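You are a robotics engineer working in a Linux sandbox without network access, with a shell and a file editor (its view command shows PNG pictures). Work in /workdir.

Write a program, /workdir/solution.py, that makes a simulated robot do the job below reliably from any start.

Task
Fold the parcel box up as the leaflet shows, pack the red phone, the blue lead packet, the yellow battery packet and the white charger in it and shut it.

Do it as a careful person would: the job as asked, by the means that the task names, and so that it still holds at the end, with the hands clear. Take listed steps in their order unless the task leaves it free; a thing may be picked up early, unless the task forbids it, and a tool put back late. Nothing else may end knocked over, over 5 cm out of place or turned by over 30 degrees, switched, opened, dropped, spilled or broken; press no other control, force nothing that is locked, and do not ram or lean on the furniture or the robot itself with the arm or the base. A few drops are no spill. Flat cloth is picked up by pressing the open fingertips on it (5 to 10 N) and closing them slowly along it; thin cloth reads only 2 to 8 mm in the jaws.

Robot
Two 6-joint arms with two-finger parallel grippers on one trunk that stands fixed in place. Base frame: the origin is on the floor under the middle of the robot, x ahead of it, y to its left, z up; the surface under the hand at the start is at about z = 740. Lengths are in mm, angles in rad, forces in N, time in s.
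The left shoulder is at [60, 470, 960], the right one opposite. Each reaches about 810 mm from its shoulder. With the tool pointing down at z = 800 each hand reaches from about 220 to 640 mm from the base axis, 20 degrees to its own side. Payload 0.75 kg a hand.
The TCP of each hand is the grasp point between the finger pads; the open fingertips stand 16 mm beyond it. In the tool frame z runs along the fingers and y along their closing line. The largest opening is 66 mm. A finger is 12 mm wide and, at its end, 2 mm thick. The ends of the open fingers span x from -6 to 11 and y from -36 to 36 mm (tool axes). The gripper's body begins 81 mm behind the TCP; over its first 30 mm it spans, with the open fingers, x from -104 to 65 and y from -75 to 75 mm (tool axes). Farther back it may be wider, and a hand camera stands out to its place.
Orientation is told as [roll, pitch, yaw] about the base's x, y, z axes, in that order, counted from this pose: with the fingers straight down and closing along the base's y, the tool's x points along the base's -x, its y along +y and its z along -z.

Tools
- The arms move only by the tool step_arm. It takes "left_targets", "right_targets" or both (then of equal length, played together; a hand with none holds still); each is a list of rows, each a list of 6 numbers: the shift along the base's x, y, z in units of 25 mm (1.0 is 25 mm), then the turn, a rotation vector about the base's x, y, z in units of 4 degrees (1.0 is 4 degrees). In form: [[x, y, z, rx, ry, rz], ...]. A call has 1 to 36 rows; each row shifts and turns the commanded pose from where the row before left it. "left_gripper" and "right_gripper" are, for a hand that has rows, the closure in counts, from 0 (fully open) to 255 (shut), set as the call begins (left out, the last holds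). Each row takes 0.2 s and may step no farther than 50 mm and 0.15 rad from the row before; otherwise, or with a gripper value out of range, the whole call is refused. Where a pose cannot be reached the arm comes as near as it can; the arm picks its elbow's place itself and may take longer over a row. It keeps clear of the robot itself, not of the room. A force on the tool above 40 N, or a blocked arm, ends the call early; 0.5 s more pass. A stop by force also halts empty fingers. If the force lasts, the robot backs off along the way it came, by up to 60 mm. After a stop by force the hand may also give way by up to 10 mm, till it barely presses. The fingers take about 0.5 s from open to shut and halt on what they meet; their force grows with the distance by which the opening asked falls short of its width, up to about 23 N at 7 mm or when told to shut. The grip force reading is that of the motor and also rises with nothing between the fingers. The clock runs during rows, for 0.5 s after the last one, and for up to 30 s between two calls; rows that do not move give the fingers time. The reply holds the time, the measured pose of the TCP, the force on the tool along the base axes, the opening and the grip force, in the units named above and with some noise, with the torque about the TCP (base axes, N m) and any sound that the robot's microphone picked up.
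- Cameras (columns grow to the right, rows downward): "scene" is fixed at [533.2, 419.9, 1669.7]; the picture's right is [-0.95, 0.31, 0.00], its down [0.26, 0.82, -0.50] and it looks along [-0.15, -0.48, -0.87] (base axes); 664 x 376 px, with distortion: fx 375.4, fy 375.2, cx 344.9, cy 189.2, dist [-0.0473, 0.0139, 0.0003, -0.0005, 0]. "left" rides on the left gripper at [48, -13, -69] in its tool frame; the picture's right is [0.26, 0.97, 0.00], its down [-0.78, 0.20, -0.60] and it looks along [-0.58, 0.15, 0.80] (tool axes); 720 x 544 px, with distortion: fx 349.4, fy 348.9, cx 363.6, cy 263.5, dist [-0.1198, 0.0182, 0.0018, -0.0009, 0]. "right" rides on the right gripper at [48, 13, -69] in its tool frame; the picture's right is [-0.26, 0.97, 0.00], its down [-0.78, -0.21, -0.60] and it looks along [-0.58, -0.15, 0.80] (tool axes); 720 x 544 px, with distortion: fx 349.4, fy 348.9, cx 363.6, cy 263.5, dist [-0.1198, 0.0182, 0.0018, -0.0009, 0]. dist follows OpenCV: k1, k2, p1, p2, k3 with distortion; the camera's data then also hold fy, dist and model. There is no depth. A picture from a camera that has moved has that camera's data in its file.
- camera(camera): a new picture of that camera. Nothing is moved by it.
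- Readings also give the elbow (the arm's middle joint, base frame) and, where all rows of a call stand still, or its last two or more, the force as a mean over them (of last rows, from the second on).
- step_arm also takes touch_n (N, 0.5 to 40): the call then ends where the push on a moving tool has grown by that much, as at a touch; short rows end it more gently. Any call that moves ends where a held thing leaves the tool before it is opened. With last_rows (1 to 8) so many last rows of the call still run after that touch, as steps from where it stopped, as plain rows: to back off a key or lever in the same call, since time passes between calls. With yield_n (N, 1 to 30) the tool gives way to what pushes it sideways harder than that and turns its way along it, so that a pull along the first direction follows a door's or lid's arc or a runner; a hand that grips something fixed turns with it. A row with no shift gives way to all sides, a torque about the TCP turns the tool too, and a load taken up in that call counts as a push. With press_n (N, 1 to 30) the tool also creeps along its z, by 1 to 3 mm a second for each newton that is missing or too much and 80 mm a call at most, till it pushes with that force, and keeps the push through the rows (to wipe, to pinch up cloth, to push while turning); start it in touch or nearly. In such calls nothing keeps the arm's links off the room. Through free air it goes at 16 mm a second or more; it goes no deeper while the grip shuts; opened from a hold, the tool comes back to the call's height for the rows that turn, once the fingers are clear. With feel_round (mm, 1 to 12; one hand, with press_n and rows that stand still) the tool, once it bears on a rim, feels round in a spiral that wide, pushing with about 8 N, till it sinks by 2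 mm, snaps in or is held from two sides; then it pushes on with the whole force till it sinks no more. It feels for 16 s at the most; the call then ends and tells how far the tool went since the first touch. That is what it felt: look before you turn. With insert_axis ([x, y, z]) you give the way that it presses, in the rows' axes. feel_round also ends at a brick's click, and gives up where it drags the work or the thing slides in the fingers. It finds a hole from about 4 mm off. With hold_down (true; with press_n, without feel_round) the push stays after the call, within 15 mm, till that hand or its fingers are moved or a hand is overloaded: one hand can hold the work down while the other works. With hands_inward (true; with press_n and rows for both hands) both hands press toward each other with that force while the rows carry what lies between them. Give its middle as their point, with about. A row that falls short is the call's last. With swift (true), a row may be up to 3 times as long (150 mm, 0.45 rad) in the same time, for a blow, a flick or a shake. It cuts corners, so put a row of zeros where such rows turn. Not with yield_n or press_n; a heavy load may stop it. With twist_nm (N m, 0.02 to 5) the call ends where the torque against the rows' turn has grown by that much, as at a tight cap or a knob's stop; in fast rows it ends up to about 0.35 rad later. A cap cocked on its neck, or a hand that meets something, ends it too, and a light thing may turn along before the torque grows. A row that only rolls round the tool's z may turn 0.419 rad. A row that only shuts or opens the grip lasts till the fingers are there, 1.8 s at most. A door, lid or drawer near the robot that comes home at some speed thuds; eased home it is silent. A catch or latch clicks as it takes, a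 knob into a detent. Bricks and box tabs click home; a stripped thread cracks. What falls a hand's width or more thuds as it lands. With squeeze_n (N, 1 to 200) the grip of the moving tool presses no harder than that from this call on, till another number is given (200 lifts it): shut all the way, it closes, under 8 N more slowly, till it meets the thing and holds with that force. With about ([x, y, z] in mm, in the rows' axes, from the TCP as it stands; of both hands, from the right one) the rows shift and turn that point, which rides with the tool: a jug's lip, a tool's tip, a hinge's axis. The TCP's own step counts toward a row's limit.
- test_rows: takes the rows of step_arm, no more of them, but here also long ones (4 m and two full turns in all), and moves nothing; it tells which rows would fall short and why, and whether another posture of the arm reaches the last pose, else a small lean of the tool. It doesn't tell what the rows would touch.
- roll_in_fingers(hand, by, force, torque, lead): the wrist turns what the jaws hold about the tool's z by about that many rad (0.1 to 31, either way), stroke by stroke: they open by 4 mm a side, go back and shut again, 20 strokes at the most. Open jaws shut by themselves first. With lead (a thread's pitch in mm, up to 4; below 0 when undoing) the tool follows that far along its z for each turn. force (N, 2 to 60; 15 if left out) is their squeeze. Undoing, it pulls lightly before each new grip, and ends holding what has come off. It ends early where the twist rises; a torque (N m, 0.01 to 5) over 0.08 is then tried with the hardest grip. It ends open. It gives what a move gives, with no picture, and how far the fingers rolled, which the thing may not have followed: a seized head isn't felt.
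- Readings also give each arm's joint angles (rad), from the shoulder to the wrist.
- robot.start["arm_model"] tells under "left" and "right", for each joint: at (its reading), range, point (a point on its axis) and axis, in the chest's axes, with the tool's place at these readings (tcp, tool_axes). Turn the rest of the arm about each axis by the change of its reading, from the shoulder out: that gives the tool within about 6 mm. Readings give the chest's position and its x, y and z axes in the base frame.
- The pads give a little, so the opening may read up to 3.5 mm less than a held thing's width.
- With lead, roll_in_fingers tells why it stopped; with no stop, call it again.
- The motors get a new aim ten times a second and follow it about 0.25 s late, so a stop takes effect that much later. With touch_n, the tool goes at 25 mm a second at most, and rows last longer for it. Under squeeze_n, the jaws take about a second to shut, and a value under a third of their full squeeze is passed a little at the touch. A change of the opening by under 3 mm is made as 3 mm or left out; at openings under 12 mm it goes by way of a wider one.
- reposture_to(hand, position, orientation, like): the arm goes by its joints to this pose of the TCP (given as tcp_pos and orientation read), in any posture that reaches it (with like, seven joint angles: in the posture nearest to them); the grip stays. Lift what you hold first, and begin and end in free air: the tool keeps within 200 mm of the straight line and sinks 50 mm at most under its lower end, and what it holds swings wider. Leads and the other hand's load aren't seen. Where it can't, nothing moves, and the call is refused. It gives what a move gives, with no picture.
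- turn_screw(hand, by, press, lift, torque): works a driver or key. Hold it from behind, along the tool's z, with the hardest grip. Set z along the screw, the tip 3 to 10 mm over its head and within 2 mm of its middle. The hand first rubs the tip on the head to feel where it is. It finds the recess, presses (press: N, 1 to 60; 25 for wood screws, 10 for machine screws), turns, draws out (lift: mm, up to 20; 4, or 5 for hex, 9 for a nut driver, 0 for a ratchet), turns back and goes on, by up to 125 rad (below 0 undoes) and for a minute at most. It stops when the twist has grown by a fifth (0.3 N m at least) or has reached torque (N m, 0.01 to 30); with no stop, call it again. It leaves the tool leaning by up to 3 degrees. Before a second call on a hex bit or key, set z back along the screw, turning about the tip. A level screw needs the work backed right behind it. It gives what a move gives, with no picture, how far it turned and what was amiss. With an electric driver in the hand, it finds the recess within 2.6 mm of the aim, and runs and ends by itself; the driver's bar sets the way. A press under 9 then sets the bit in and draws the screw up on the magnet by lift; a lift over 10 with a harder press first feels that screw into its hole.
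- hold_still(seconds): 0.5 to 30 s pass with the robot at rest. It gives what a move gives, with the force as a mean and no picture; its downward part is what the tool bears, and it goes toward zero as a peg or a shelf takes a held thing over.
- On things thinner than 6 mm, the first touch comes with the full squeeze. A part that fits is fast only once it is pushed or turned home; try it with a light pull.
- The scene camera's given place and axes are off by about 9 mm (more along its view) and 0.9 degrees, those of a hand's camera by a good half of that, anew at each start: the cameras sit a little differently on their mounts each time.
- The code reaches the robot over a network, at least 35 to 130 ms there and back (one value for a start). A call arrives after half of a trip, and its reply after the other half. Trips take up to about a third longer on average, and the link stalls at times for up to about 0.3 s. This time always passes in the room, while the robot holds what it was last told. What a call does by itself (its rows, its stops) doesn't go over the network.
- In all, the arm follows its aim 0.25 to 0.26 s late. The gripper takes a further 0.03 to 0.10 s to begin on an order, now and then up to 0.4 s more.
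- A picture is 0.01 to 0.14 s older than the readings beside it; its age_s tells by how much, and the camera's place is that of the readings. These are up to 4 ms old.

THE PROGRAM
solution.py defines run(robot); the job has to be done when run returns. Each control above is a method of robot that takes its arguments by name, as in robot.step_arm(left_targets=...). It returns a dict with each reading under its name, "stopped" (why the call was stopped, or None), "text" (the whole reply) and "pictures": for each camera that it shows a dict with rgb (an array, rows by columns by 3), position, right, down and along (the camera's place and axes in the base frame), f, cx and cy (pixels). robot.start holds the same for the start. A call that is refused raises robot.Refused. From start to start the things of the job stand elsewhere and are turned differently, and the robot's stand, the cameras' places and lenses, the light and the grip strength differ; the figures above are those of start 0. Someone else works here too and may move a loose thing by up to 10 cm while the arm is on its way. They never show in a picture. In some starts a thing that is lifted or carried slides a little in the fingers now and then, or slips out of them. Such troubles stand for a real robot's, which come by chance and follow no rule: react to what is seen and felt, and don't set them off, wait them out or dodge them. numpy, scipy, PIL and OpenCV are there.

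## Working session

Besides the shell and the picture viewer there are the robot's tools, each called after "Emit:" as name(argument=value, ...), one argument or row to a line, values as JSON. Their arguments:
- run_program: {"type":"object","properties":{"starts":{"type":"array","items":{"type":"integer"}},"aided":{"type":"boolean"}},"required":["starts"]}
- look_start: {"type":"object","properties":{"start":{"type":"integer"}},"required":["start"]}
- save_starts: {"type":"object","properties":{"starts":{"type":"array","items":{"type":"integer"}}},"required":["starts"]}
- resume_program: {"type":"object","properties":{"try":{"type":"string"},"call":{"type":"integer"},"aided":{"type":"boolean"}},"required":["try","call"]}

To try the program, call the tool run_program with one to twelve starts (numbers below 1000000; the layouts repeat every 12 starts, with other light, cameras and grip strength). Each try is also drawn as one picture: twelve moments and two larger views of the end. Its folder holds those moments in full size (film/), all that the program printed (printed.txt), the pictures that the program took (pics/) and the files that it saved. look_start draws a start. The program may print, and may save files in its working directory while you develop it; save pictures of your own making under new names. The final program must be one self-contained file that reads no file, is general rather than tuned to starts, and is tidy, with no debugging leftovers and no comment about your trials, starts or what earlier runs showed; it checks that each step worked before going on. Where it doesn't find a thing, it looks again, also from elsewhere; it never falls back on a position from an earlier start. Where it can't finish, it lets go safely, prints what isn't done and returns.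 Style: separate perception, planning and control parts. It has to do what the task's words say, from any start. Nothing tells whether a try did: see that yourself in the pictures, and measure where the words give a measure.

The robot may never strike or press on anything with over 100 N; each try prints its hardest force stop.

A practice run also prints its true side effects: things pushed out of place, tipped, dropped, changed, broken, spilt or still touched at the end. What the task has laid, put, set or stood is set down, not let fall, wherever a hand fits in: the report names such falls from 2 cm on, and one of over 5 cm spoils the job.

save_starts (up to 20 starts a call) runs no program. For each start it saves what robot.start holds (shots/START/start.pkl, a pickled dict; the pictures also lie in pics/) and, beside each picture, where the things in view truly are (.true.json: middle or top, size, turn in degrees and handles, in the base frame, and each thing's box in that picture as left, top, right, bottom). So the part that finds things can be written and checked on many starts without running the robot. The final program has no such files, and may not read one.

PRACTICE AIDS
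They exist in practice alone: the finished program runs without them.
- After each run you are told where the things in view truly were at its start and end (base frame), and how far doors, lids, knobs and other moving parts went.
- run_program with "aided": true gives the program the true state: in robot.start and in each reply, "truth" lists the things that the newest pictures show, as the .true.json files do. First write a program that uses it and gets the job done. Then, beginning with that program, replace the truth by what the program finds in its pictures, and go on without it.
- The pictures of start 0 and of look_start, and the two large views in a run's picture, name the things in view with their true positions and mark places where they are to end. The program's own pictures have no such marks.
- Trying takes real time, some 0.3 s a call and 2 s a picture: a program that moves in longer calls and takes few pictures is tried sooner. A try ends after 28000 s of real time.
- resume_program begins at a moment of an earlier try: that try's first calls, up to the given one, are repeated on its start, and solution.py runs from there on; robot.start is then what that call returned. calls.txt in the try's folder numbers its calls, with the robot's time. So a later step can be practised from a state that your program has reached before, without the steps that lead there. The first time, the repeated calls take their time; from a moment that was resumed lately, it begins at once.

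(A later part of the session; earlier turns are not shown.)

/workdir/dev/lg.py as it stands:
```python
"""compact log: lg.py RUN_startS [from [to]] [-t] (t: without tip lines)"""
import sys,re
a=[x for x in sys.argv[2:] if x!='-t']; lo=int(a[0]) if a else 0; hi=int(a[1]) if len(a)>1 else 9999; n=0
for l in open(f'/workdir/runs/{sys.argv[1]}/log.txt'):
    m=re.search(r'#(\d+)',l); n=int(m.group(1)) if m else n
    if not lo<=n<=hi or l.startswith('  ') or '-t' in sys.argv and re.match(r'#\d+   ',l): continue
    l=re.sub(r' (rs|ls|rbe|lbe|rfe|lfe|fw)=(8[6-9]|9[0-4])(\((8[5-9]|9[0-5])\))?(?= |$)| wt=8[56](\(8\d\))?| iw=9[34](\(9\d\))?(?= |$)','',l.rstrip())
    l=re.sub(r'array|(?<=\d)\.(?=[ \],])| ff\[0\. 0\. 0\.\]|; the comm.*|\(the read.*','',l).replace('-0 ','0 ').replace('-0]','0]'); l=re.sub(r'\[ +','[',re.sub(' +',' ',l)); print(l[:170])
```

```bash
cd /workdir; for s in 3 8 11 7; do n=$(grep '== 9' runs/058_start$s/log.txt | grep -o '#[0-9]*' | tr -d '#'); echo "--- $s"; python dev/lg.py 058_start$s $((n+5)) | grep -v '^prog\|^FAILED\|^During\|^Trace\|^$' | head -$([ $s = 7 ] && echo 24 || echo 26); done
```

```text
--- 3
#216 r [-1 70 7] e[-1 0 0] F[-3 2 28] ff[0 0 -19] w12 g0
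#216 hold [('right', 'base', 0, 76, -90, 33, 0)] [432 -18 180]
#218 look l ok d[0 3 1] fw=44 wt=9 iw=30
#219 l [-3 -181 66] e[0 0 0] F[-1 1 3] w66 g0
#220 l [-4 -77 44] e[-1 0 1] F[4 -6 4] w66 g0
#221 ! stopped in row 4 (left hand): the held thing left the tool
#222 l [-1 -66 43] e[2 1 -4] F[-9 2 -1] ff[0 5 -3] w56 g2
#223 l [0 -61 42] e[3 0 -3] F[8 -13 7] ff[0 5 -3] w46 g4
#224 ! stopped in row 2 (left hand): the held thing left the tool
#225 l [-2 -64 31] e[1 -1 -4] F[1 -8 7] ff[0 5 -3] w40 g3
#226 ! stopped in row 3 (left hand): the held thing left the tool
#227 l [-3 -67 25] e[0 -1 -5] F[-2 -6 -3] ff[0 5 -3] w34 g3
#228 ! stopped in row 4 (left hand): the held thing left the tool
#229 l [-4 -71 22] e[-1 -1 -3] F[7 -14 4] ff[0 5 -3] w27 g4
#230 l [-4 -75 20] e[0 -1 -2] F[7 -16 8] ff[0 5 -3] w20 g17
#231 l [-4 -80 25] e[0 -2 4] F[1 -8 18] ff[0 2 0] w7 g26
#232 l [-4 -81 25] e[-1 -5 2] F[12 -15 20] ff[0 0 -8] w6 g23
#233 r [2 120 78] e[1 1 -4] F[-7 -5 -5] w12 g0
#235 look r ok d[0 5 1] wt=-0(58) iw=7(121)
#236 r [84 -77 82] e[-4 3 12] F[9 20 14] w0 g26
#237 r [81 -78 60] e[-7 3 0] F[0 6 32] ff[0 0 -22] w0 g26
#238 l [-8 -85 26] e[-5 -8 3] F[13 -19 19] ff[0 0 -8] w5 g14
#239 l [-8 -83 26] e[-5 -6 3] F[5 -9 17] ff[0 0 -8] w5 g6
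#240 l [-8 -83 26] e[-5 -6 3] F[6 -9 17] ff[0 0 -8] w5 g6
#241 l [-8 -82 26] e[-5 -5 3] F[10 -13 17] ff[0 0 -8] w5 g4
#242 l [-8 -81 26] e[-5 -4 3] F[9 -14 17] ff[0 0 -8] w4 g10
--- 8
#281 r [-2 68 8] e[-2 -1 1] F[-4 -2 23] ff[0 0 -19] w12 g0
#281 hold [('right', 'base', 0, 76, -90, 33, 0)] [418 -12 179]
#283 look l ok d[5 -1 0] fw=44 wt=10 iw=31
#284 l [-3 -180 68] e[0 -1 1] F[-2 0 3] w66 g0
#285 l [-5 -76 46] e[-1 1 3] F[4 -4 4] w66 g0
#286 l [-1 -64 47] e[2 3 1] F[6 -10 3] ff[0 5 -3] w56 g3
#287 l [-2 -63 47] e[1 -2 1] F[12 -20 10] ff[0 5 -3] w54 g18
#288 l [-2 -66 35] e[1 -3 0] F[3 -11 10] ff[0 5 -3] w49 g21
#289 l [-2 -65 34] e[1 1 4] F[11 -19 12] ff[0 5 -3] w48 g20
#290 l [-3 -66 32] e[1 4 6] F[10 -15 10] ff[0 5 -3] w47 g18
#291 l [-3 -66 30] e[0 8 8] F[5 -9 8] ff[0 5 -3] w46 g20
#292 l [-2 -66 29] e[1 12 8] F[4 -1 2] ff[0 2 0] w46 g20
#293 l [-2 -66 29] e[1 11 6] F[1 4 9] ff[0 0 -8] w46 g20
#294 r [1 119 82] e[1 0 0] F[-5 -3 -5] w12 g0
#296 look r ok d[4 7 0] fw=80(85) wt=7(58) iw=116(121)
#297 r [88 -79 64] e[0 2 -5] F[1 8 2] w0 g16
#298 r [88 -80 61] e[0 1 2] F[1 3 26] ff[0 0 -22] w0 g16
#299 l [-2 -69 27] e[1 8 3] F[-10 17 0] ff[0 0 -8] w46 g13
#300 l [-2 -70 26] e[1 7 3] F[-10 15 0] ff[0 0 -8] w47 g8
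#301 l [-2 -70 26] e[2 6 3] F[-5 9 1] ff[0 0 -8] w48 g6
#302 l [-2 -71 26] e[1 6 3] F[-5 9 0] ff[0 0 -8] w48 g4
#303 l [-2 -71 26] e[1 6 3] F[-3 6 -1] ff[0 0 -8] w48 g11
#304 l [-2 -72 26] e[1 5 3] F[-3 6 0] ff[0 0 -8] w48 g4
#305 l [-2 -72 26] e[1 5 3] F[-2 6 0] ff[0 0 -8] w47 g20
#306 r [87 -37 92] e[-1 -2 0] F[-4 -14 -3] w0 g16
#308 look r BAD d[-2 -8 -4] fw=79(85) wt=10(58) iw=114(121)
--- 11
#202 r [2 70 7] e[2 1 0] F[6 5 24] ff[0 0 -19] w12 g0
#202 hold [('right', 'base', 0, 76, -90, 33, 0)] [415 -21 179]
#204 look l ok d[-3 1 0] fw=43 wt=9 iw=32
#205 l [-3 -180 66] e[0 0 -1] F[-3 2 3] w66 g0
#206 l [-4 -76 45] e[-1 1 2] F[6 -6 5] w66 g0
#207 l [-1 -65 45] e[3 2 -2] F[7 -10 2] ff[0 5 -3] w56 g1
#208 l [-1 -61 44] e[2 1 -1] F[10 -16 6] ff[0 5 -3] w45 g4
#209 ! stopped in row 3 (left hand): the held thing left the tool
#210 l [-3 -64 33] e[0 0 -2] F[-2 -5 6] ff[0 5 -3] w40 g3
#211 l [-3 -65 29] e[0 1 -1] F[8 -14 8] ff[0 5 -3] w36 g5
#212 ! stopped in row 4 (left hand): the held thing left the tool
#213 l [-4 -71 22] e[-1 -1 -3] F[7 -15 1] ff[0 5 -3] w28 g5
#214 l [-4 -76 20] e[0 -2 -2] F[5 -14 6] ff[0 5 -3] w21 g14
#215 l [-4 -80 24] e[-1 -2 2] F[4 -11 13] ff[0 2 0] w11 g26
#216 l [-4 -81 24] e[-1 -5 1] F[8 -12 16] ff[0 0 -8] w10 g22
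#217 r [3 119 78] e[2 0 -5] F[-7 -5 -4] w12 g0
#219 look r ok d[-4 2 1] fw=84(90) wt=1(58) iw=22(121)
#220 r [84 -79 82] e[-4 2 13] F[6 17 16] w0 g24
#221 r [83 -75 57] e[-5 5 -2] F[2 14 32] ff[0 0 -22] w0 g24
#222 l [-9 -86 25] e[-6 -9 2] F[8 -14 16] ff[0 0 -8] w6 g13
#223 ! stopped in row 2 (right hand): the force on the tool passed its limit at 40 N 
#223 TROUBLE stopped in row 2 (right hand): the force on the tool passed its limit at 40 N 
#224 l [-10 -87 110] e[-1 -3 -6] F[1 -1 -4] w66 g0
#225 r [126 -75 118] e[0 0 -3] F[0 1 -4] w66 g0
#226 look l ok d[1 3 1] fw=48(57) wt=8(-2) iw=28 rs=71(87)
#229 look r ok d[-4 2 0] fw=48(55) rs=71(86) lfe=88(84)
--- 7
#191 r [-1 70 8] e[-1 1 1] F[-2 -2 21] ff[0 0 -19] w12 g0
#191 hold [('right', 'base', 0, 76, -90, 33, 0)] [434 -21 179]
#193 look l ok d[3 9 0] fw=45 wt=10 iw=29
#194 l [-2 -179 68] e[1 0 0] F[-2 1 3] w66 g0
#195 l [-4 -77 45] e[-1 0 2] F[6 -7 5] w66 g0
#196 l [0 -62 47] e[3 5 0] F[7 -9 4] ff[0 5 -3] w55 g1
#197 l [0 -60 45] e[3 1 0] F[12 -15 7] ff[0 5 -3] w46 g3
#198 l [-2 -63 37] e[1 1 1] F[3 -10 8] ff[0 5 -3] w42 g2
#199 ! stopped in row 2 (left hand): the held thing left the tool
#200 l [-4 -65 32] e[-1 1 2] F[3 -9 10] ff[0 5 -3] w35 g4
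#201 ! stopped in row 3 (left hand): the held thing left the tool
#202 l [-4 -68 24] e[0 2 -1] F[7 -12 7] ff[0 5 -3] w28 g3
#203 l [-4 -71 23] e[0 3 1] F[7 -12 7] ff[0 5 -3] w20 g7
#204 l [-4 -75 22] e[0 3 1] F[6 -8 6] ff[0 2 0] w12 g29
#205 l [-4 -77 21] e[0 0 -2] F[2 -2 10] ff[0 0 -8] w8 g29
#206 r [0 120 80] e[0 1 -3] F[-6 -5 -3] w12 g0
#208 look r ok d[4 9 1] wt=59 iw=120
#209 r [89 -79 67] e[1 1 -2] F[3 10 2] w0 g20
#210 r [88 -80 60] e[0 0 0] F[2 6 26] ff[0 0 -22] w0 g21
#211 l [-1 -79 20] e[2 -3 -3] F[11 -10 12] ff[0 0 -8] w9 g13
#212 ! ['heard: click, click']
#212 l [-2 -79 18] e[2 -3 -5] F[7 -6 10] ff[0 0 -8] w9 g7
#213 r [88 -79 58] e[0 1 -1] F[3 10 24] ff[0 0 -22] w0 g21
#214 l [-3 -79 20] e[0 -1 -3] F[-9 10 -4] w30 g0
```

```bash
cd /workdir; ls runs/058_start1 | head -20; sed -n '213,220p' runs/058_start1/calls.txt | cut -c1-330; sed -n '1,140p' src/a_model.py
```

```text
calls.txt
film
film.png
log.txt
looks.pkl
pics
printed.txt
solution.py
task0.z
task1.z
task10.z
task2.z
task3.z
task4.z
task5.z
task6.z
task7.z
task8.z
task9.z
213 522.3 s step_arm
214 522.4 s camera
215 523.5 s step_arm
216 526.5 s step_arm
217 529.3 s step_arm
218 532.5 s step_arm
219 535.5 s step_arm
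220 538.2 s step_arm
"""Folds a flat parcel box with two arms, packs four things in it and shuts it.

Parts: models (arms, hands, box, things), perception, planning, control, and the job itself.
Lengths are in mm, forces in N, joint angles in rad, hinge and tool angles in degrees.

Box frame: origin on the table under the middle of the base, x across, y toward the lid, z up.
Tip frame: the tool frame moved forward to the fingertips.
"""
import contextlib
import functools
import itertools
import re
from collections import namedtuple

import cv2
import numpy as np
from scipy import ndimage
from scipy.spatial import ConvexHull
from scipy.spatial.transform import Rotation


# ======================================================================================
# Models
# ======================================================================================

class Trouble(Exception):
    """A step cannot be done as planned."""


Pose = namedtuple("Pose", "p R")
UP = np.array([0.0, 0.0, 1.0])
TABLE = 740.0


def turn(vector):
    return Rotation.from_rotvec(vector).as_matrix()


def turn_vector(R):
    return Rotation.from_matrix(R).as_rotvec()


def about(axis, angle):
    """Rotation(s) by angle (rad) about the coordinate axis 0, 1 or 2."""
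    c, s = np.cos(angle), np.sin(angle)
    i, j = (axis + 1) % 3, (axis + 2) % 3
    R = np.zeros(np.shape(angle) + (3, 3))
    R[..., axis, axis] = 1
    R[..., i, i] = R[..., j, j] = c
    R[..., j, i], R[..., i, j] = s, -s
    return R


def pitch(degrees):
    return about(1, np.radians(degrees))


def yaw(degrees):
    return about(2, np.radians(degrees))


def cos_sin(degrees):
    return np.cos(np.radians(degrees)), np.sin(np.radians(degrees))


def wrap(degrees):
    return (degrees + 180) % 360 - 180


def rotate(R, v):
    return (R @ np.asarray(v, float)[..., None])[..., 0]


def compose(a, b):
    return Pose(a.p + rotate(a.R, b.p), a.R @ b.R)


def place(pose, points):
    """Points given in a pose's frame, told in the outer frame."""
    return np.asarray(points, float) @ np.swapaxes(pose.R, -1, -2) + pose.p[..., None, :]


def on_table(spot, height=TABLE):
    """The frame(s) of a thing that lies at spot = (x, y, yaw)."""
    spot = np.asarray(spot, float)
    return Pose(np.stack([spot[..., 0], spot[..., 1], np.full(spot.shape[:-1], height)], -1), yaw(spot[..., 2]))


class Solid:
    """A convex body: its corners, its face planes, and points spread along its edges."""

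    def __init__(self, corners, spacing=8.0):
        self.corners = np.array(corners, float)
        planes = ConvexHull(self.corners).equations
        self.planes = planes[np.unique(planes.round(4) + 0.0, axis=0, return_index=True)[1]]
        touches = np.abs(self.corners @ self.planes[:, :3].T + self.planes[:, 3]) < 1e-3
        points, tangents, faces, edges = [], [], [], []
        for a, b in itertools.combinations(range(len(self.corners)), 2):
            shared = np.flatnonzero(touches[a] & touches[b])
            span = self.corners[b] - self.corners[a]
            length = np.linalg.norm(span)
            if len(shared) == 2 and length > 5:
                count = max(1, int(length / spacing))
                points += [self.corners[a] + span * (k + 0.5) / count for k in range(count)]
                tangents += [span / length] * count
                faces += [shared] * count
                edges += [a * 32 + b] * count
        self.points, self.tangents, self.faces, self.edges = map(np.array, (points, tangents, faces, edges))
        self.probes = np.concatenate([self.corners, self.points[::max(1, round(16 / spacing))]])

    def outline(self, eye):
        """Which edge points lie on the silhouette, seen from eye (in the body's frame)."""
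        facing = self.planes[:, :3] @ eye + self.planes[:, 3] > 0
        return facing[self.faces[:, 0]] != facing[self.faces[:, 1]]

    def hit(self, eye, rays):
        """How far along each ray the body begins (inf where it is missed)."""
        rate = rays @ self.planes[:, :3].T
        t = -(self.planes[:, :3] @ eye + self.planes[:, 3]) / np.where(np.abs(rate) < 1e-9, 1e-9, rate)
        enter = np.where(rate < 0, t, -np.inf).max(1)
        leave = np.where(rate >= 0, t, np.inf).min(1)
        return np.where((enter < leave) & (enter > 0), enter, np.inf)

    def distance(self, points):
        """A lower bound of the points' distance from the body."""
        return (points @ self.planes[:, :3].T + self.planes[:, 3]).max(-1)


def block(low, high, spacing=8.0):
    return Solid(list(itertools.product(*zip(low, high))), spacing)


# ---- arms ----

SIDES = ("left", "right")
OTHER = {"left": "right", "right": "left"}
HANDED = {"left": -1.0, "right": 1.0}
SHOULDER = {"left": np.array([60.0, 470, 960]), "right": np.array([60.0, -470, 960])}
JOINT_LOW = np.array([-3.054, -1.815, 0.035, -3.054, 0.0, -3.054])
JOINT_HIGH = np.array([3.054, 1.2217, 3.1067, 3.054, 2.199, 3.054])
```

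```bash
cd /workdir; sed -n '140,314p' src/a_model.py; cat dev/snap.py
```

```text
JOINT_HIGH = np.array([3.054, 1.2217, 3.1067, 3.054, 2.199, 3.054])
JOINT_AXES = (2, 1, 1, 2, 1, 2)
LINKS = np.array([[0, 0, 0], [59.5, 0, 300], [0, 0, 200], [0, 0, 100], [0, 0, 104.8], [0, 0, 111]])
TIP_AHEAD = 16.0
DOWN = np.diag([-1.0, 1, -1])

# An arm's calibration: how the real arm differs from the one that the readings assume.
ZEROS, FOOT, FOOT_TILT, LENGTHS = slice(0, 6), slice(6, 9), slice(9, 11), slice(11, 14)
CAMERA, CAMERA_TURN, REST, REST_TURN = slice(14, 17), slice(17, 20), slice(20, 23), slice(23, 26)
CALIBRATION_SIGMA = np.r_[0.02, 0.015, 0.015, 0.05, 0.05, 0.05, [3.5] * 3, [0.007] * 2, [1.0] * 3,
                          3.5, 3.5, 7.0, [0.006] * 3, [0.8] * 3, [0.002] * 3]
AS_READ = np.zeros(26)


def arm_chain(side, q, calibration=AS_READ):
    """The tip's pose, and each joint's place and axis."""
    links = LINKS.copy()
    links[[1, 2, 5], 2] += calibration[LENGTHS]
    p, R = SHOULDER[side] + calibration[FOOT], turn(np.r_[calibration[FOOT_TILT], 0])
    places, axes = [], []
    for angle, axis, link in zip(q + calibration[ZEROS], JOINT_AXES, links):
        sign = HANDED[side] if axis == 2 else 1
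        places.append(p)
        axes.append(sign * R[:, axis])
        R = R @ about(axis, sign * angle)
        p = p + R @ link
    return Pose(p + calibration[REST], turn(calibration[REST_TURN]) @ R), np.array(places), np.array(axes)


def tip_pose(side, q, calibration=AS_READ):
    return arm_chain(side, q, calibration)[0]


def jacobian(side, q):
    tip, places, axes = arm_chain(side, q)
    return np.vstack([np.cross(axes, tip.p - places).T, axes.T])


def joints_for(side, pose, calibration=AS_READ):
    """Joint readings, elbow up and wrist bent down, that put the tip at the pose(s); nan out of reach."""
    foot = turn(np.r_[calibration[FOOT_TILT], 0])
    R = foot.T @ turn(-calibration[REST_TURN]) @ pose.R
    upper, fore, hand = np.array([300, 300, 215.8]) + calibration[LENGTHS]
    wrist = (pose.p - calibration[REST] - calibration[FOOT] - SHOULDER[side]) @ foot - hand * R[..., 2]
    crank, upper = np.arctan2(LINKS[1, 0], upper), np.hypot(LINKS[1, 0], upper)
    bend = ((wrist ** 2).sum(-1) - upper ** 2 - fore ** 2) / (2 * upper * fore)
    bend = np.arccos(np.where(np.abs(bend) < 1, bend, np.nan))
    swing = np.arctan2(wrist[..., 1], wrist[..., 0])
    slope = np.arctan2(np.hypot(wrist[..., 0], wrist[..., 1]), wrist[..., 2])
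    lift = slope - np.arctan2(fore * np.sin(bend), upper + fore * np.cos(bend)) - crank
    M = np.swapaxes(about(2, swing) @ about(1, lift + bend + crank), -1, -2) @ R
    s = HANDED[side]
    return np.stack([s * swing, lift, bend + crank, s * np.arctan2(M[..., 1, 2], M[..., 0, 2]),
                     np.arccos(np.clip(M[..., 2, 2], -1, 1)), s * np.arctan2(M[..., 2, 1], -M[..., 2, 0])],
                    -1) - calibration[ZEROS]


# ---- hands (tip frame) ----

OPEN = 66.0
TIP_BACK, TIP_FRONT, TIP_MIDDLE = -1.7, 8.0, 3.1
# Cross sections of a finger: depth behind the tip, x from, x to, y from, y to (y from its pad outward).
FINGER_SECTIONS = ((0, TIP_BACK, TIP_FRONT, 0, 3), (40, -16.5, 16.1, 4.2, 20.4), (88, -30, 36, 5, 38))
HAND_BODY = [block((-30, -75, -122), (30, 75, -88)), block((-105, -21, -148), (-30, 21, -100)),
             block((30, -28, -107), (62, 28, -85)), block((-30, -30, -216), (30, 30, -122))]
DECK = block((-200, -610, 770), (195, 610, 833), 200)


def finger(sign, sections, spacing=8.0):
    return Solid([(x, sign * y, -depth) for depth, *span in sections for x in span[:2] for y in span[2:]], spacing)


FINGER_ENDS = {sign: finger(sign, FINGER_SECTIONS[:2], 3.0) for sign in (-1, 1)}
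FINGER_ROOTS = {sign: finger(sign, FINGER_SECTIONS[1:]) for sign in (-1, 1)}


def finger_pose(tip, sign, width):
    return Pose(tip.p + tip.R[:, 1] * sign * width / 2, tip.R)


def hand_bodies(tip, width):
    """The hand as (solid, pose) pairs, fingers first."""
    fingers = [(part[sign], finger_pose(tip, sign, width)) for sign in (-1, 1) for part in (FINGER_ENDS, FINGER_ROOTS)]
    return fingers + [(solid, tip) for solid in HAND_BODY]


# ---- the box (flat, in the box frame) ----

CARD = 2.6
SIDE_X, SIDE_LENGTH, EAR_Y = 101.5, 55.1, 78.3
FRONT_Y, TOP_Y, INNER_Y, INNER_EDGE = -81.7, -136.7, -143.3, -196.2
BACK_Y, LID_Y, FLAP_Y, FLAP_EDGE = 81.6, 136.8, 290.5, 339.0
WING_X, WING_LENGTH = 98.0, 47.5

Panel = namedtuple("Panel", "parent hinge axis solid")


def panel(parent, hinge, outward, outline):
    solid = Solid([(x, y, z) for x, y in outline for z in (0, CARD)])
    return Panel(parent, np.r_[hinge, CARD / 2], np.cross(np.r_[outward, 0], UP), solid)


def strip(half_width, near, far, far_half_width=None):
    tapered = far_half_width or half_width
    return [(-half_width, near), (half_width, near), (tapered, far), (-tapered, far)]


def side_name(sx):
    return "right side" if sx > 0 else "left side"


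def wing_name(sx):
    return "right wing" if sx > 0 else "left wing"


def ear_name(sx, sy):
    return f"{'right' if sx > 0 else 'left'} {'back' if sy > 0 else 'front'} ear"


def box_panels():
    ear = [(105, EAR_Y), (154.7, EAR_Y), (154.7, 118), (144, 137.5), (105, 137.5)]
    wing = [(WING_X, 143), (108, 144.5), (117, 150.5), (126.5, 161), (136.5, 177.5), (145.5, 197),
            (145.5, 266.5), (WING_X, 283.5)]
    panels = {
        "base": panel(None, (0, 0), (0, 1), strip(SIDE_X, FRONT_Y, BACK_Y)),
        "front wall": panel("base", (0, FRONT_Y), (0, -1), strip(102.8, FRONT_Y, TOP_Y)),
        "wall top": panel("front wall", (0, TOP_Y), (0, -1), strip(96.7, TOP_Y, INNER_Y)),
        "inner wall": panel("wall top", (0, INNER_Y), (0, -1), strip(96.7, INNER_Y, INNER_EDGE)),
        "back wall": panel("base", (0, BACK_Y), (0, 1), strip(102.8, BACK_Y, LID_Y)),
        "lid": panel("back wall", (0, LID_Y), (0, 1), strip(WING_X, LID_Y, FLAP_Y)),
        "flap": panel("lid", (0, FLAP_Y), (0, 1), strip(94, FLAP_Y, FLAP_EDGE, 82)),
    }
    for sx in (1, -1):
        side = [(sx * x, y) for x in (SIDE_X, SIDE_X + SIDE_LENGTH) for y in (-EAR_Y, EAR_Y)]
        panels[side_name(sx)] = panel("base", (sx * SIDE_X, 0), (sx, 0), side)
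        panels[wing_name(sx)] = panel("lid", (sx * WING_X, 0), (sx, 0), [(sx * x, y) for x, y in wing])
        for sy in (1, -1):
            panels[ear_name(sx, sy)] = panel(side_name(sx), (0, sy * EAR_Y), (0, sy), [(sx * x, sy * y) for x, y in ear])
    return panels


PANELS = box_panels()
HINGES = [name for name in PANELS if name != "base"]


def panel_poses(angles, frame=Pose(np.zeros(3), np.eye(3))):
    """Where each flat panel is carried by the hinge angles (a dict; those left out are flat)."""
    poses = {"base": frame}
    for name in HINGES:
        parent, hinge, axis, _ = PANELS[name]
        R = turn(axis * np.radians(angles.get(name, 0.0)))
        poses[name] = compose(poses[parent], Pose(hinge - R @ hinge, R))
    return poses


def carried_by(hinge):
    """The panels that turn with a hinge."""
    names = [hinge]
    for name in HINGES:
        if PANELS[name].parent in names:
            names.append(name)
    return names


# ---- the things to pack: width, length and height, and their place in the box ----

Thing = namedtuple("Thing", "size berth")
THINGS = {
    "red phone": Thing((49, 112, 17), (49, 5)),
    "blue lead packet": Thing((42, 85, 20), (-3, -14)),
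    "yellow battery packet": Thing((44, 66, 16), (-52, 32)),
    "white charger": Thing((40, 52, 24), (-52, -32)),
}
THING_SOLIDS = {name: block((-w / 2, -l / 2, 0), (w / 2, l / 2, h)) for name, ((w, l, h), _) in THINGS.items()}
THING_TOPS = {name: block((1 - w / 2, 1 - l / 2, h - 1), (w / 2 - 1, l / 2 - 1, h)) for name, ((w, l, h), _) in THINGS.items()}
"""loads a task snapshot: snap(run,k) -> belief, planner"""
exec(open('/workdir/dev/lib.py').read())
import types,zlib
m=sys.modules['prog']=types.ModuleType('prog'); m.__dict__.update(globals())
def snap(run,k):
    n,state=pickle.loads(zlib.decompress(open(f'/workdir/runs/{run}/task{k}.z','rb').read()))
    b=Belief(); vars(b).update(state[1]); vars(b.table).update(state[2]); return b,Planner(b)
def why(pl,opt,spot):
    fr=pl.frames(np.array([spot],float)); bits=pl.thing_map(); out=[]
    for k,(side,aim,width,joined) in enumerate(opt.postures):
        tips=compose(fr,aim); q=joints_for(side,tips,pl.belief.calibration(side))
        lim=150*(np.minimum(q-JOINT_LOW-[0,0,0,0,0.1,0],JOINT_HIGH-q)[0]-0.04); st=606*(1-np.cos((q[0,2]-0.196)/2))-7
        pts=place(fr,corners_of(hand_bodies(aim,width)))
        out+= [(np.nan_to_num(st,nan=-99),f'{side[0]}{k} stretch'),(np.nan_to_num(lim.min(),nan=-99),f'{side[0]}{k} q{lim.argmin()}'),(pl.room(pts)[0],f'{side[0]}{k} room')]
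    out+=[(pl.judge_box(opt.shapes,fr,bits)[0][0],'box'),(opt.gap+4,'gap')]+[(pl.forearm_gap(*p,fr)[0],'forearm '+p[0]) for p in opt.passes]
    return [(round(float(a),1),b) for a,b in sorted(out)[:4]]
def easemap(pl,step,yaw_=180,xs=range(340,470,12),ys=range(-20,200,15),angles=None):
    R=pl.rehearse_step(step,angles or pl.belief.angles()); spots=np.array([(x,y,yaw_) for x in xs for y in ys],float)
    k,e,met=pl.judge_options(R,spots,pl.thing_map()); print('     '+' '.join(f'{y:4d}' for y in ys))
    for i,x in enumerate(xs): print(x,' ',' '.join(f'{v:4.0f}' if v>-20 else '   .' for v in e.reshape(len(xs),-1)[i]))
    j=e.argmax(); print(step.name,'best',spots[j],k[j],why(pl,R[k[j]],spots[j])); return R
```

```bash
cd /workdir; cat src/c_plans.py
```

```text
# ======================================================================================
# Planning: where the box has to lie for a fold, which hands do it, and how they get there
# ======================================================================================

WORLD = Pose(np.zeros(3), np.eye(3))
FOREARM = block((-25, -25, 0), (25, 25, 300), 25)
PLACES = np.array(list(itertools.product(range(260, 561, 12), range(-280, 221, 15))), float)
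EASE, CONTENT = 22.0, 8.0
DRAG_POINTS = (("base", 0, 0), ("base", 60, 0), ("base", -60, 0), ("lid", 0, 170), ("lid", 60, 250), ("lid", -60, 250),
               *((name, x, y) for name, y in (("inner wall", -170), ("front wall", -110), ("back wall", 115)) for x in (-60, 60)),
               *((side_name(sx), sx * 130, 0) for sx in (1, -1)))

# A stage of a hand's work; a joined one has to be reached from the one before without the wrist swinging round.
Posture = namedtuple("Posture", "side aim width joined", defaults=(False,))
# Passes are (side, aim, points of the other hand) where the hands work close together.
Rehearsal = namedtuple("Rehearsal", "script postures passes shapes gap angles")


def gap(first, second):
    """About the least distance between two lists of (solid, pose) bodies; below zero where they overlap."""
    least = np.inf
    for bodies, others in ((first, second), (second, first)):
        points = np.concatenate([place(pose, solid.probes) for solid, pose in bodies])
        least = min(least, *(solid.distance((points - pose.p) @ pose.R).min() for solid, pose in others))
    return least


def corners_of(bodies):
    return np.concatenate([place(pose, solid.corners) for solid, pose in bodies])


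def box_shape(angles, frame=WORLD):
    return [(PANELS[name].solid, pose) for name, pose in panel_poses(angles, frame).items()]


def thinned(points, spacing):
    return points[np.unique((points / spacing).round(), axis=0, return_index=True)[1]]


def panel_grid(solid):
    low, high = solid.corners.min(0), solid.corners.max(0)
    axes = [np.linspace(low[k], high[k], int((high[k] - low[k]) / 34) + 2) for k in (0, 1)]
    points = np.array(list(itertools.product(*axes, [SKIN])))
    return np.concatenate([points[solid.distance(points) < 0.1], solid.corners[solid.corners[:, 2] > 0]])


PANEL_GRIDS = {name: panel_grid(part.solid) for name, part in PANELS.items()}
HAND_POINTS = thinned(np.concatenate([solid.probes for solid in HAND_BODY]), 28)


def box_points(angles):
    return np.concatenate([place(pose, PANEL_GRIDS[name]) for name, pose in panel_poses(angles).items()])


def unfolded(script, angles):
    """A script's actions with each hold spelt out."""
    for action in script:
        if isinstance(action, Hold):
            yield from landing(angles, action)
        else:
            yield action


def rehearse(script, angles):
    """Runs through a script in the mind: the hands' postures, the box's shapes, and how near the hands come."""
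    angles, postures, passes, now, least = dict(angles), [], [], {}, np.inf
    widths, joined, shapes = dict.fromkeys(SIDES, OPEN), dict.fromkeys(SIDES, False), [box_points(angles)]
    for action in unfolded(script(angles), angles):
        if isinstance(action, Expect):
            angles.update({name: span[1] for name, span in (action.clicked or action.ranges).items()})
            shapes.append(box_points(angles))
        elif isinstance(action, Leave):
            now.pop(action.side, None)
        elif not isinstance(action, (Look, Take)):
            side = action.side
            joined[side] &= not isinstance(action, Approach)
            if getattr(action, "grip", None) is not None and not getattr(action, "squeeze", None):
                widths[side] = action.grip
            for aim in action.aims if isinstance(action, Move) else [action.aim]:
                now[side] = aim, hand_bodies(aim, widths[side])
                if not any(other == side and np.abs(aim.p - old.p).max() < 12 and np.abs(aim.R - old.R).max() < 0.15
                           and (old.force[2] < -5) == (aim.force[2] < -5) for other, old, *_ in postures):
                    postures.append(Posture(side, aim, widths[side], joined[side]))
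                    joined[side] = True
                    apart = gap(*(bodies for _, bodies in now.values())) if len(now) == 2 else np.inf
                    least = min(least, apart)
                    if apart < 80:
                        passes += [(one, now[one][0], place(now[OTHER[one]][0], HAND_POINTS)) for one in SIDES]
    return Rehearsal(script, postures, passes, thinned(np.concatenate(shapes), 15), least, angles)


def joint_ease(q):
    """How far, as a length at the hand, the joints are from their limits and from a stretched arm."""
    stretch = 606 * (1 - np.cos((q[..., 2] - 0.196) / 2)) - 7
    limits = 150 * (np.minimum(q - JOINT_LOW - [0, 0, 0, 0, 0.1, 0], JOINT_HIGH - q).min(-1) - 0.04)
    return np.nan_to_num(np.minimum(stretch, limits), nan=-99)


class Planner:
    """Judges work at many spots at once. Ease is the least room left anywhere, in mm: work needs more than zero."""

    def __init__(self, belief):
        self.belief, self.table = belief, belief.table

    def frames(self, spots):
        return on_table(spots, self.belief.x[HEIGHT])

    def room(self, points, margin=4):
        """The least distance of each set of points from the robot's deck and from what stands round the table."""
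        deck = np.maximum(points[..., 0] - DECK.corners[:, 0].max(), np.abs(points[..., 2] - 801) - 32)
        return np.minimum(deck - 4, self.table.clearance(points) - margin).min(-1)

    def thing_map(self, without=None):
        """For each cell of the table, as bits, the things that lie on it or close by."""
        bits = np.zeros(self.table.SHAPE, np.uint8)
        for name, body in zip(self.belief.things, self.belief.thing_bodies()):
            if name != without:
                bits[grow(self.table.under([body]), 2)] |= 1 << list(THINGS).index(name)
        return bits

    def things_met(self, bits, points):
        low = points[..., 2] < self.belief.x[HEIGHT] + 36
        return np.bitwise_or.reduce(self.table.at(bits, points) * low, -1)

    def judge_hand(self, side, aim, width, frames, bits):
        tips = compose(frames, aim)
        q = joints_for(side, tips, self.belief.calibration(side))
        ease = joint_ease(q)
        met, fit = np.zeros(len(ease), np.uint8), ease > -20
        points = place(Pose(frames.p[fit], frames.R[fit]), corners_of(hand_bodies(aim, width)))
        ease[fit], met[fit] = np.minimum(ease[fit], self.room(points)), self.things_met(bits, points)
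        if aim.force[2] < -5:
            ease = np.minimum(ease, self.table.at(self.table.inset, tips.p) - 15)
        return ease, met, q

    def judge_box(self, shape, frames, bits):
        points = place(frames, shape)
        support = self.table.at(self.table.inset, place(frames, PANELS["base"].solid.corners)).min(-1) + 45
        return np.minimum(self.room(points, 12), support), self.things_met(bits, points)

    def judge(self, postures, shape, spots, bits):
        """The ease at each spot, and the things in the way there."""
        ease, met = np.full(len(spots), EASE), np.zeros(len(spots), np.uint8)
        last = {side: np.zeros((len(spots), 6)) for side in SIDES}
        for side, aim, width, joined in postures:
            live = ease > -20
            part, more, q = self.judge_hand(side, aim, width, self.frames(spots[live]), bits)
            part[joined & (np.abs(q - last[side][live]).max(1) > np.pi)] = -99
            ease[live], met[live], last[side][live] = np.minimum(ease[live], part), met[live] | more, q
        if shape is not None:
            live = ease > -20
            part, more = self.judge_box(shape, self.frames(spots[live]), bits)
            ease[live], met[live] = np.minimum(ease[live], part), met[live] | more
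        return ease, met

    def forearm_gap(self, side, aim, points, frames):
        """How far an arm's forearm passes from the points at each spot."""
        tips = compose(frames, aim)
        q = joints_for(side, tips, self.belief.calibration(side))
        wrist = tips.p - LINKS[4:, 2].sum() * tips.R[..., 2]
        arm = (SHOULDER[side] + about(2, HANDED[side] * q[:, 0]) @ about(1, q[:, 1]) @ LINKS[1] - wrist)[:, None]
        offsets = place(frames, points) - wrist[:, None]
        share = np.clip((offsets * arm).sum(-1, keepdims=True) / (arm ** 2).sum(-1, keepdims=True), 0, 1)
        return np.nan_to_num(np.linalg.norm(offsets - share * arm, axis=-1).min(-1) - 36, nan=-99)

    def judge_option(self, option, spots, bits):
        ease, met = self.judge(option.postures, option.shapes, spots, bits)
        for passing in option.passes:
            live = ease > -8
            ease[live] = np.minimum(ease[live], self.forearm_gap(*passing, self.frames(spots[live])))
        return ease, met

    def judge_options(self, rehearsals, spots, bits):
        """For each spot the best of a step's options: its number, its ease and the things in its way."""
        ease, met = map(np.array, zip(*(self.judge_option(option, spots, bits) for option in rehearsals)))
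        cramp = np.array([[0.3 * max(18 - option.gap, 0) + 0.2 * k] for k, option in enumerate(rehearsals)])
        best = (ease - cramp - 6.0 * np.bitwise_count(met)).argmax(0)
        return best, ease[best, np.arange(len(spots))], met[best, np.arange(len(spots))]

    def rehearse_step(self, step, angles):
        rehearsals = [rehearse(script, angles) for script in step.options]
        widest = max(option.gap for option in rehearsals)
        return [option for option in rehearsals if option.gap > min(6, widest - 3)]

    def best_spot(self, steps, rehearsals, yaws, bits):
        """The merit, the ease and the things in the way of the spot that suits the most steps, and that spot."""
        spots, here = np.array([(*xy, angle) for angle in yaws for xy in PLACES]), self.belief.spot
        least, blocked = np.full(len(spots), EASE), np.zeros(len(spots), np.uint8)
        for count, step in enumerate(steps):
            if count:
                rehearsals = self.rehearse_step(step, rehearsals[0].angles)
            _, ease, more = self.judge_options(rehearsals, spots, bits)
            ease = np.minimum(ease, least)
            if count and ease.max() < min(CONTENT + 4, least.max() - 1):
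                break
            keep = ease > min(CONTENT, ease.max() - 1)
            spots, least, blocked = spots[keep], ease[keep], (blocked | more)[keep]
        merit = least - 3.0 * np.bitwise_count(blocked) - 0.015 * np.hypot(*(spots - here)[:, :2].T)
        best = (merit - 0.1 * np.abs(spots[:, 2] - 180)).argmax()
        return merit[best], least[best], blocked[best], spots[best]

    def work_spot(self, steps, drags):
        """Where the box is to lie for the first step, and for as many after it as can be.

        Returns that spot or, where the box can stay, the script to use; and the things that are in the way.
        The box is kept with its lid toward the robot's right, and is turned no more than it has to be.
        The more drags there have been for this step, the less is asked of the spot."""
        may_turn = drags < 4
        here, bits = self.belief.spot, self.thing_map()
        rehearsals = self.rehearse_step(steps[0], self.belief.angles())
        (option,), (present,), (met,) = self.judge_options(rehearsals, here[None], bits)
        stay = None, rehearsals[option].script, met
        square = abs(wrap(here[2] - 180)) < 9 or self.belief.packed or not may_turn
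        if present >= max(CONTENT - 4 * drags, -3) and square and not met:
            return stay
        results = []
        for yaws in [[here[2] % 360]] * bool(square) + [(175, 180, 185), range(140, 221, 10)] * may_turn:
            results.append(self.best_spot(steps, rehearsals, yaws, bits))
            if results[-1][1] > (2 if self.belief.packed else 5):
                break
        merit, least, blocked, spot = max(results, key=lambda result: result[1])
        if present > 0 and (square or least < 5) and min(present, CONTENT + 4) - 3.0 * np.bitwise_count(met) > merit - 3:
            return stay
        if least < -3:
            raise Trouble(f"there is no place on the table at which the hands can {steps[0].name}")
        return spot, None, blocked

    def drag_holds(self, side, point, width, ways, bits):
        """The holds at a point that can drag the box: for each, along each way, its ease so far and the things met."""
        angles, frames, force = self.belief.angles(), self.frames(ways.reshape(-1, 3)), 12 + len(self.belief.packed) / 2
        holds = [Hold(side, *point, azimuth, lean, spin, width, force) for azimuth in range(0, 360, 45)
                 for lean, spin in ((0, 0), (15, 0), (15, 180), (30, 0), (30, 180))]
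        lifted = {name: angles[name] for name in flattened(holds[0])}
        pressed = {**angles, **dict.fromkeys(lifted, 0.0)}
        if place(panel_poses(pressed)[point[0]], [(*point[1:], 0)])[0, 2] > 2 or sum(lifted.values()) > 85:
            return
        standing = [body for body in box_shape(pressed) if corners_of([body])[:, 2].max() > 12]
        standing += [(THING_SOLIDS[name], on_table(spot, CARD)) for name, spot in self.belief.packed.items()]
        room, touched = self.judge_box(box_points(pressed), frames, bits)
        room, touched = room - min(room[0] - 4, 0), touched & ~touched[0]
        for hold in holds:
            aim = hold_aim(hold, {}, 0, hold.force)
            ease, met, q = self.judge_hand(side, aim, width, frames, bits)
            ease[np.abs(q[:, 5] - q[0, 5]) > np.pi] = -99
            if ease[0] > 1 and not (standing and min(gap(hand_bodies(raised(aim, rise), width), standing) for rise in (0, 40)) < 6):
                first = self.judge_hand(side, raised(hold_aim(hold, lifted, 8), 55), width, self.frames(ways[0, :1]), bits)[0]
                yield (hold, np.minimum.accumulate(np.minimum(np.minimum(ease, first), room).reshape(ways.shape[:2]), 1),
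                       (met | touched).reshape(ways.shape[:2]))

    def drag(self, goal):
        """How to drag the box toward the goal: the holds, the spots on the way, and the things in it.

        One hand can only shift the box; it takes two, well apart, to turn it."""
        start, bits, angles = self.belief.spot, self.thing_map(), self.belief.angles()
        change = np.r_[(goal - start)[:2], wrap(goal[2] - start[2])]
        share = np.linspace(0, 1, int(np.abs(change * [1, 1, 4]).max() / 12) + 3)[:, None]
        ways = start + change * (share + np.array([0, 1, -1])[:, None, None] * share * (1 - share) * [1, 1, -1])
        turning = abs(change[2]) > 1

        def rate(team):
            holds, ease, met = zip(*team)
            ease, met = np.min(ease, 0), np.bitwise_or.reduce(met)
            cost = sum(hold.lean / 15 + sum(angles[name] for name in flattened(hold)) / 5 for hold in holds)
            if len(holds) == 2:
                cost += max(260 - np.hypot(holds[0].x - holds[1].x, holds[0].y - holds[1].y), 0) ** 2 / 1000
            else:
                cost += np.hypot(holds[0].x, holds[0].y) / (25 if self.belief.packed else 100)
            results = [(-np.inf,)]
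            for k, count in enumerate((ease > 1).sum(1)):
                blocked = np.bitwise_or.reduce(met[k, :count])
                merit = 60 * count / len(share) + min(ease[k, count - 1], 15) - 8.0 * np.bitwise_count(blocked)
                if count > 2:
                    results.append((merit - bool(k) - cost, holds, ways[k, :count], blocked))
            return max(results, key=lambda result: result[0])

        def apart(holds, spot):
            aims = [carried(self.frames(spot), hold_aim(hold, {})) for hold in holds]
            return gap(*(self.arm_bodies(hold.side, joints_for(hold.side, aim), OPEN) for hold, aim in zip(holds, aims))) > 35

        left, right = ([one for point in DRAG_POINTS for one in sorted(
            self.drag_holds(side, point, 12 if turning else OPEN, ways, bits), key=lambda one: rate([one])[0])[-2:]] for side in SIDES)
        teams = itertools.product(left, right) if turning else zip(left + right)
        for merit, *plan in sorted(map(rate, teams), key=lambda result: -result[0]):
            if merit > -np.inf and (not turning or all(apart(plan[0], spot) for spot in plan[1][[0, -1]])):
                return plan
        if turning and np.hypot(*change[:2]) > 25:
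            return self.drag(np.r_[goal[:2], start[2]])
        raise Trouble("no hand can drag the box")

    def grasps(self, name):
        """The ways to take a thing where it lies, the best first."""
        spots, bits, found = np.array([self.belief.things[name]]), self.thing_map(), []
        others = [body for other, body in zip(self.belief.things, self.belief.thing_bodies()) if other != name]
        for grasp in itertools.starmap(Grasp, itertools.product(SIDES, (90, -90), (0, 8, 15, 22, 30), (0, 180))):
            aims = [grasp_aim(name, grasp, rise) for rise in (0, CARRY)]
            ease = self.judge([Posture(grasp.side, aim, OPEN) for aim in aims], None, spots, bits)[0][0]
            if ease > 0:
                hand = hand_bodies(carried(self.frames(spots[0]), aims[0]), grasp_opening(name))
                ease = min(ease, gap(hand, others + self.belief.box_bodies()) + 6)
            if ease > 0:
                found.append((min(ease, 12) - grasp.lean / 30, grasp))
        return [grasp for _, grasp in sorted(found, reverse=True)]

    def pull(self, name):
        """How to slide a thing under the fingertips to where it can be taken: a grasp on its top, and its way."""
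        here, bits = self.belief.things[name], self.thing_map(name)
        taken = (bits > 0) | self.table.under(self.belief.box_bodies())
        room = np.minimum(ndimage.distance_transform_edt(~taken) * self.table.CELL, self.table.inset + 10)
        moves = np.array([(*along(length, heading), spin) for length in (35, 60, 90, 130)
                          for heading in range(0, 360, 15) for spin in (0, 30, -30)])
        ways = here + moves[:, None] * np.linspace(0, 1, 11)[:, None]
        free = self.table.at(room, place(self.frames(ways), THING_SOLIDS[name].probes)).min(-1)[:, 1:].min(-1)
        takes = [self.judge([Posture(grasp.side, grasp_aim(name, grasp, rise), OPEN) for rise in (0, CARRY)], None, ways[:, -1], bits)[0]
                 for grasp in itertools.starmap(Grasp, itertools.product(SIDES, (90, -90), (0, 15, 30), (0, 180)))]
        worth, best = np.minimum(3 * free - 3, np.max(takes, 0)), (0,)
        for grasp in itertools.starmap(Grasp, itertools.product(SIDES, range(0, 360, 20), (15, 25, 35), (0, 180))):
            postures = [Posture(grasp.side, pull_aim(name, grasp, rise), PULL_OPENING) for rise in (0, CARRY)]
            if self.judge(postures, None, here[None], bits)[0][0] > 0:
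                ease = self.judge(postures, None, ways.reshape(-1, 3), bits)[0].reshape(ways.shape[:2]).min(1)
                merit = np.minimum(worth, ease + 8) * (ease > 0) - np.abs(moves) @ (0.02, 0.02, 0.08) - grasp.lean / 30
                if merit.max() > best[0]:
                    best = merit.max(), grasp, ways[merit.argmax()]
        return best[1:]

    def stow_step(self, name):
        """The step that packs a thing: each way to take it, with each way round that leaves the hand room in the box."""
        takes, options, box = {}, [], box_shape(self.belief.angles())[1:]
        for grasp in self.grasps(name):
            takes.setdefault(grasp._replace(azimuth=0), grasp)
        for take, azimuth in itertools.product(takes.values(), (90, -90)):
            aims = [carried(berth_frame(name), grasp_aim(name, take._replace(azimuth=azimuth), rise)) for rise in (0, 40, CARRY)]
            if min(gap(hand_bodies(aim, THINGS[name].size[0] + 4), box) for aim in aims) > -3:
                options += variants(stow, [name], [take], [azimuth])
        return Step(f"pack the {name}", {}, options)

    def free_spot(self, name, grasps, box_spots):
        """One of the grasps, and a place for the thing that is clear of the others and of the box at all its spots."""
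        bits = self.thing_map(name)
        taken = bits > 0
        for spot in box_spots:
            taken |= self.table.under(box_shape(self.belief.angles(), self.frames(spot)))
            taken |= self.table.under(box_shape({name: self.belief.angle(name) * (name not in ("back wall", "lid"))
                                                 for name in HINGES}, self.frames(spot)))
        room = np.minimum(ndimage.distance_transform_edt(~taken) * self.table.CELL - 25, self.table.inset - 10)
        here = self.belief.things[name]
        spots = np.array(list(itertools.product(range(240, 700, 20), range(-500, 501, 20), range(0, 360, 30))), float)
        spots = spots[self.table.at(room, spots) > THINGS[name].size[0] / 2]
        free = self.table.at(room, place(self.frames(spots), THING_SOLIDS[name].probes)).min(-1)
        cost = 0.02 * np.hypot(*(spots - here)[:, :2].T) + 0.01 * np.abs(wrap(spots[:, 2] - here[2]))
        best = (-np.inf,)
        for grasp in grasps[:6] if len(spots) else []:
            postures = [Posture(grasp.side, grasp_aim(name, grasp, rise), OPEN) for rise in (0, 110)]
            ease = np.minimum(self.judge(postures, None, spots, bits)[0], free)
            merit = np.where(ease > 0, ease - cost, -np.inf)
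            if merit.max() > best[0] + 2:
                best = merit.max(), grasp, spots[merit.argmax()]
        if len(best) == 1:
            raise Trouble(f"there is no free place for the {name}")
        return best[1:]

    def arm_bodies(self, side, q, width):
        tip, places, _ = arm_chain(side, q, self.belief.calibration(side))
        z = (places[4] - places[2]) / np.linalg.norm(places[4] - places[2])
        x = np.cross(UP, z) / np.linalg.norm(np.cross(UP, z))
        return hand_bodies(tip, width) + [(FOREARM, Pose(places[2], np.c_[x, np.cross(z, x), z]))]

    def clearances(self, side, q, width, other, load=None):
        """How clear an arm is of the other one, of the box and the things, of the table and of the room."""
        bodies = self.arm_bodies(side, q, width)
        if load:
            bodies.append((load[0], compose(bodies[-2][1], load[1])))
        points = np.concatenate([place(pose, solid.probes) for solid, pose in bodies])
        return np.array([gap(bodies, other), gap(bodies, self.belief.box_bodies() + self.belief.thing_bodies()),
                         points[:, 2].min() - self.belief.x[HEIGHT], self.room(points)])

    def route(self, side, start, goal, width, other, load=None):
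        """Joint postures that lead from start to goal through free air; load is a held (solid, pose in the tip frame)."""
        calibration = self.belief.calibration(side)

        def aside(q, height, pulls=(0, 0.08, 0.16)):
            tip = tip_pose(side, q, calibration)
            home = np.r_[(SHOULDER[side] - tip.p)[:2], 0]
            moved = [joints_for(side, Pose(tip.p + height * UP + pull * home, tip.R), calibration) for pull in pulls]
            return next(([q] for q in moved if joint_ease(q) > -5), [])

        def clear(q):
            return self.clearances(side, q, width, other, load)

        ends = np.minimum(clear(start), clear(goal))
        wanted, needed = np.minimum(ends - 2, (28, 18, 25, 10)), np.minimum(ends - (3, 10, 10, 10), (12, 4, 8, -2))
        near = [(50,), (120,), (190,), (25, (0.25, 0.15))]
        ways = [[], *([*aside(start, *a), *aside(goal, *a)] for a in near),
                *([*aside(start, *a), PARK, *aside(goal, *b)] for a, b in itertools.product([*near, (20,)], repeat=2))]
        best = 0, None
        for way in ways:
            postures, least = [], np.full(4, np.inf)
            for a, b in itertools.pairwise([start, *way, goal]):
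                tips = tip_pose(side, a), tip_pose(side, b)
                count = int(max(np.abs(b - a).max() / 0.1, np.linalg.norm(tips[1].p - tips[0].p) / 26,
                                np.linalg.norm(turn_vector(tips[1].R @ tips[0].R.T)) / 0.095)) + 1
                postures += [a + (b - a) * (k + 1) / count for k in range(count)]
            for q in postures[:-1]:
                least = np.minimum(least, clear(q))
                if (least - needed).min() < best[0] and (least < wanted).any():
                    break
            if (least >= wanted).all():
                return postures
            best = max(best, ((least - needed).min(), postures), key=lambda result: result[0])
        if best[1] is None:
            raise Trouble(f"the {side} hand finds no free way")
        return best[1]

    def viewpoints(self, side, target, width, other):
        """Postures from which a hand's camera sees the target between its fingers."""
        for azimuth, lean, height in itertools.product(range(0, 360, 45), (0, 20), (170, 240)):
            R = tool(azimuth, lean)
            q = joints_for(side, Pose(target - R @ (-25 - 0.25 * height, 0, height), R), self.belief.calibration(side))
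            if joint_ease(q) > 3 and self.clearances(side, q, width, other).min() > 25:
                yield q


# A posture, the same for both arms, that is high and close to the arm's own shoulder.
PARK = np.array([0.3, -0.55, 1.85, 0.0, 1.45, 0.0])
```

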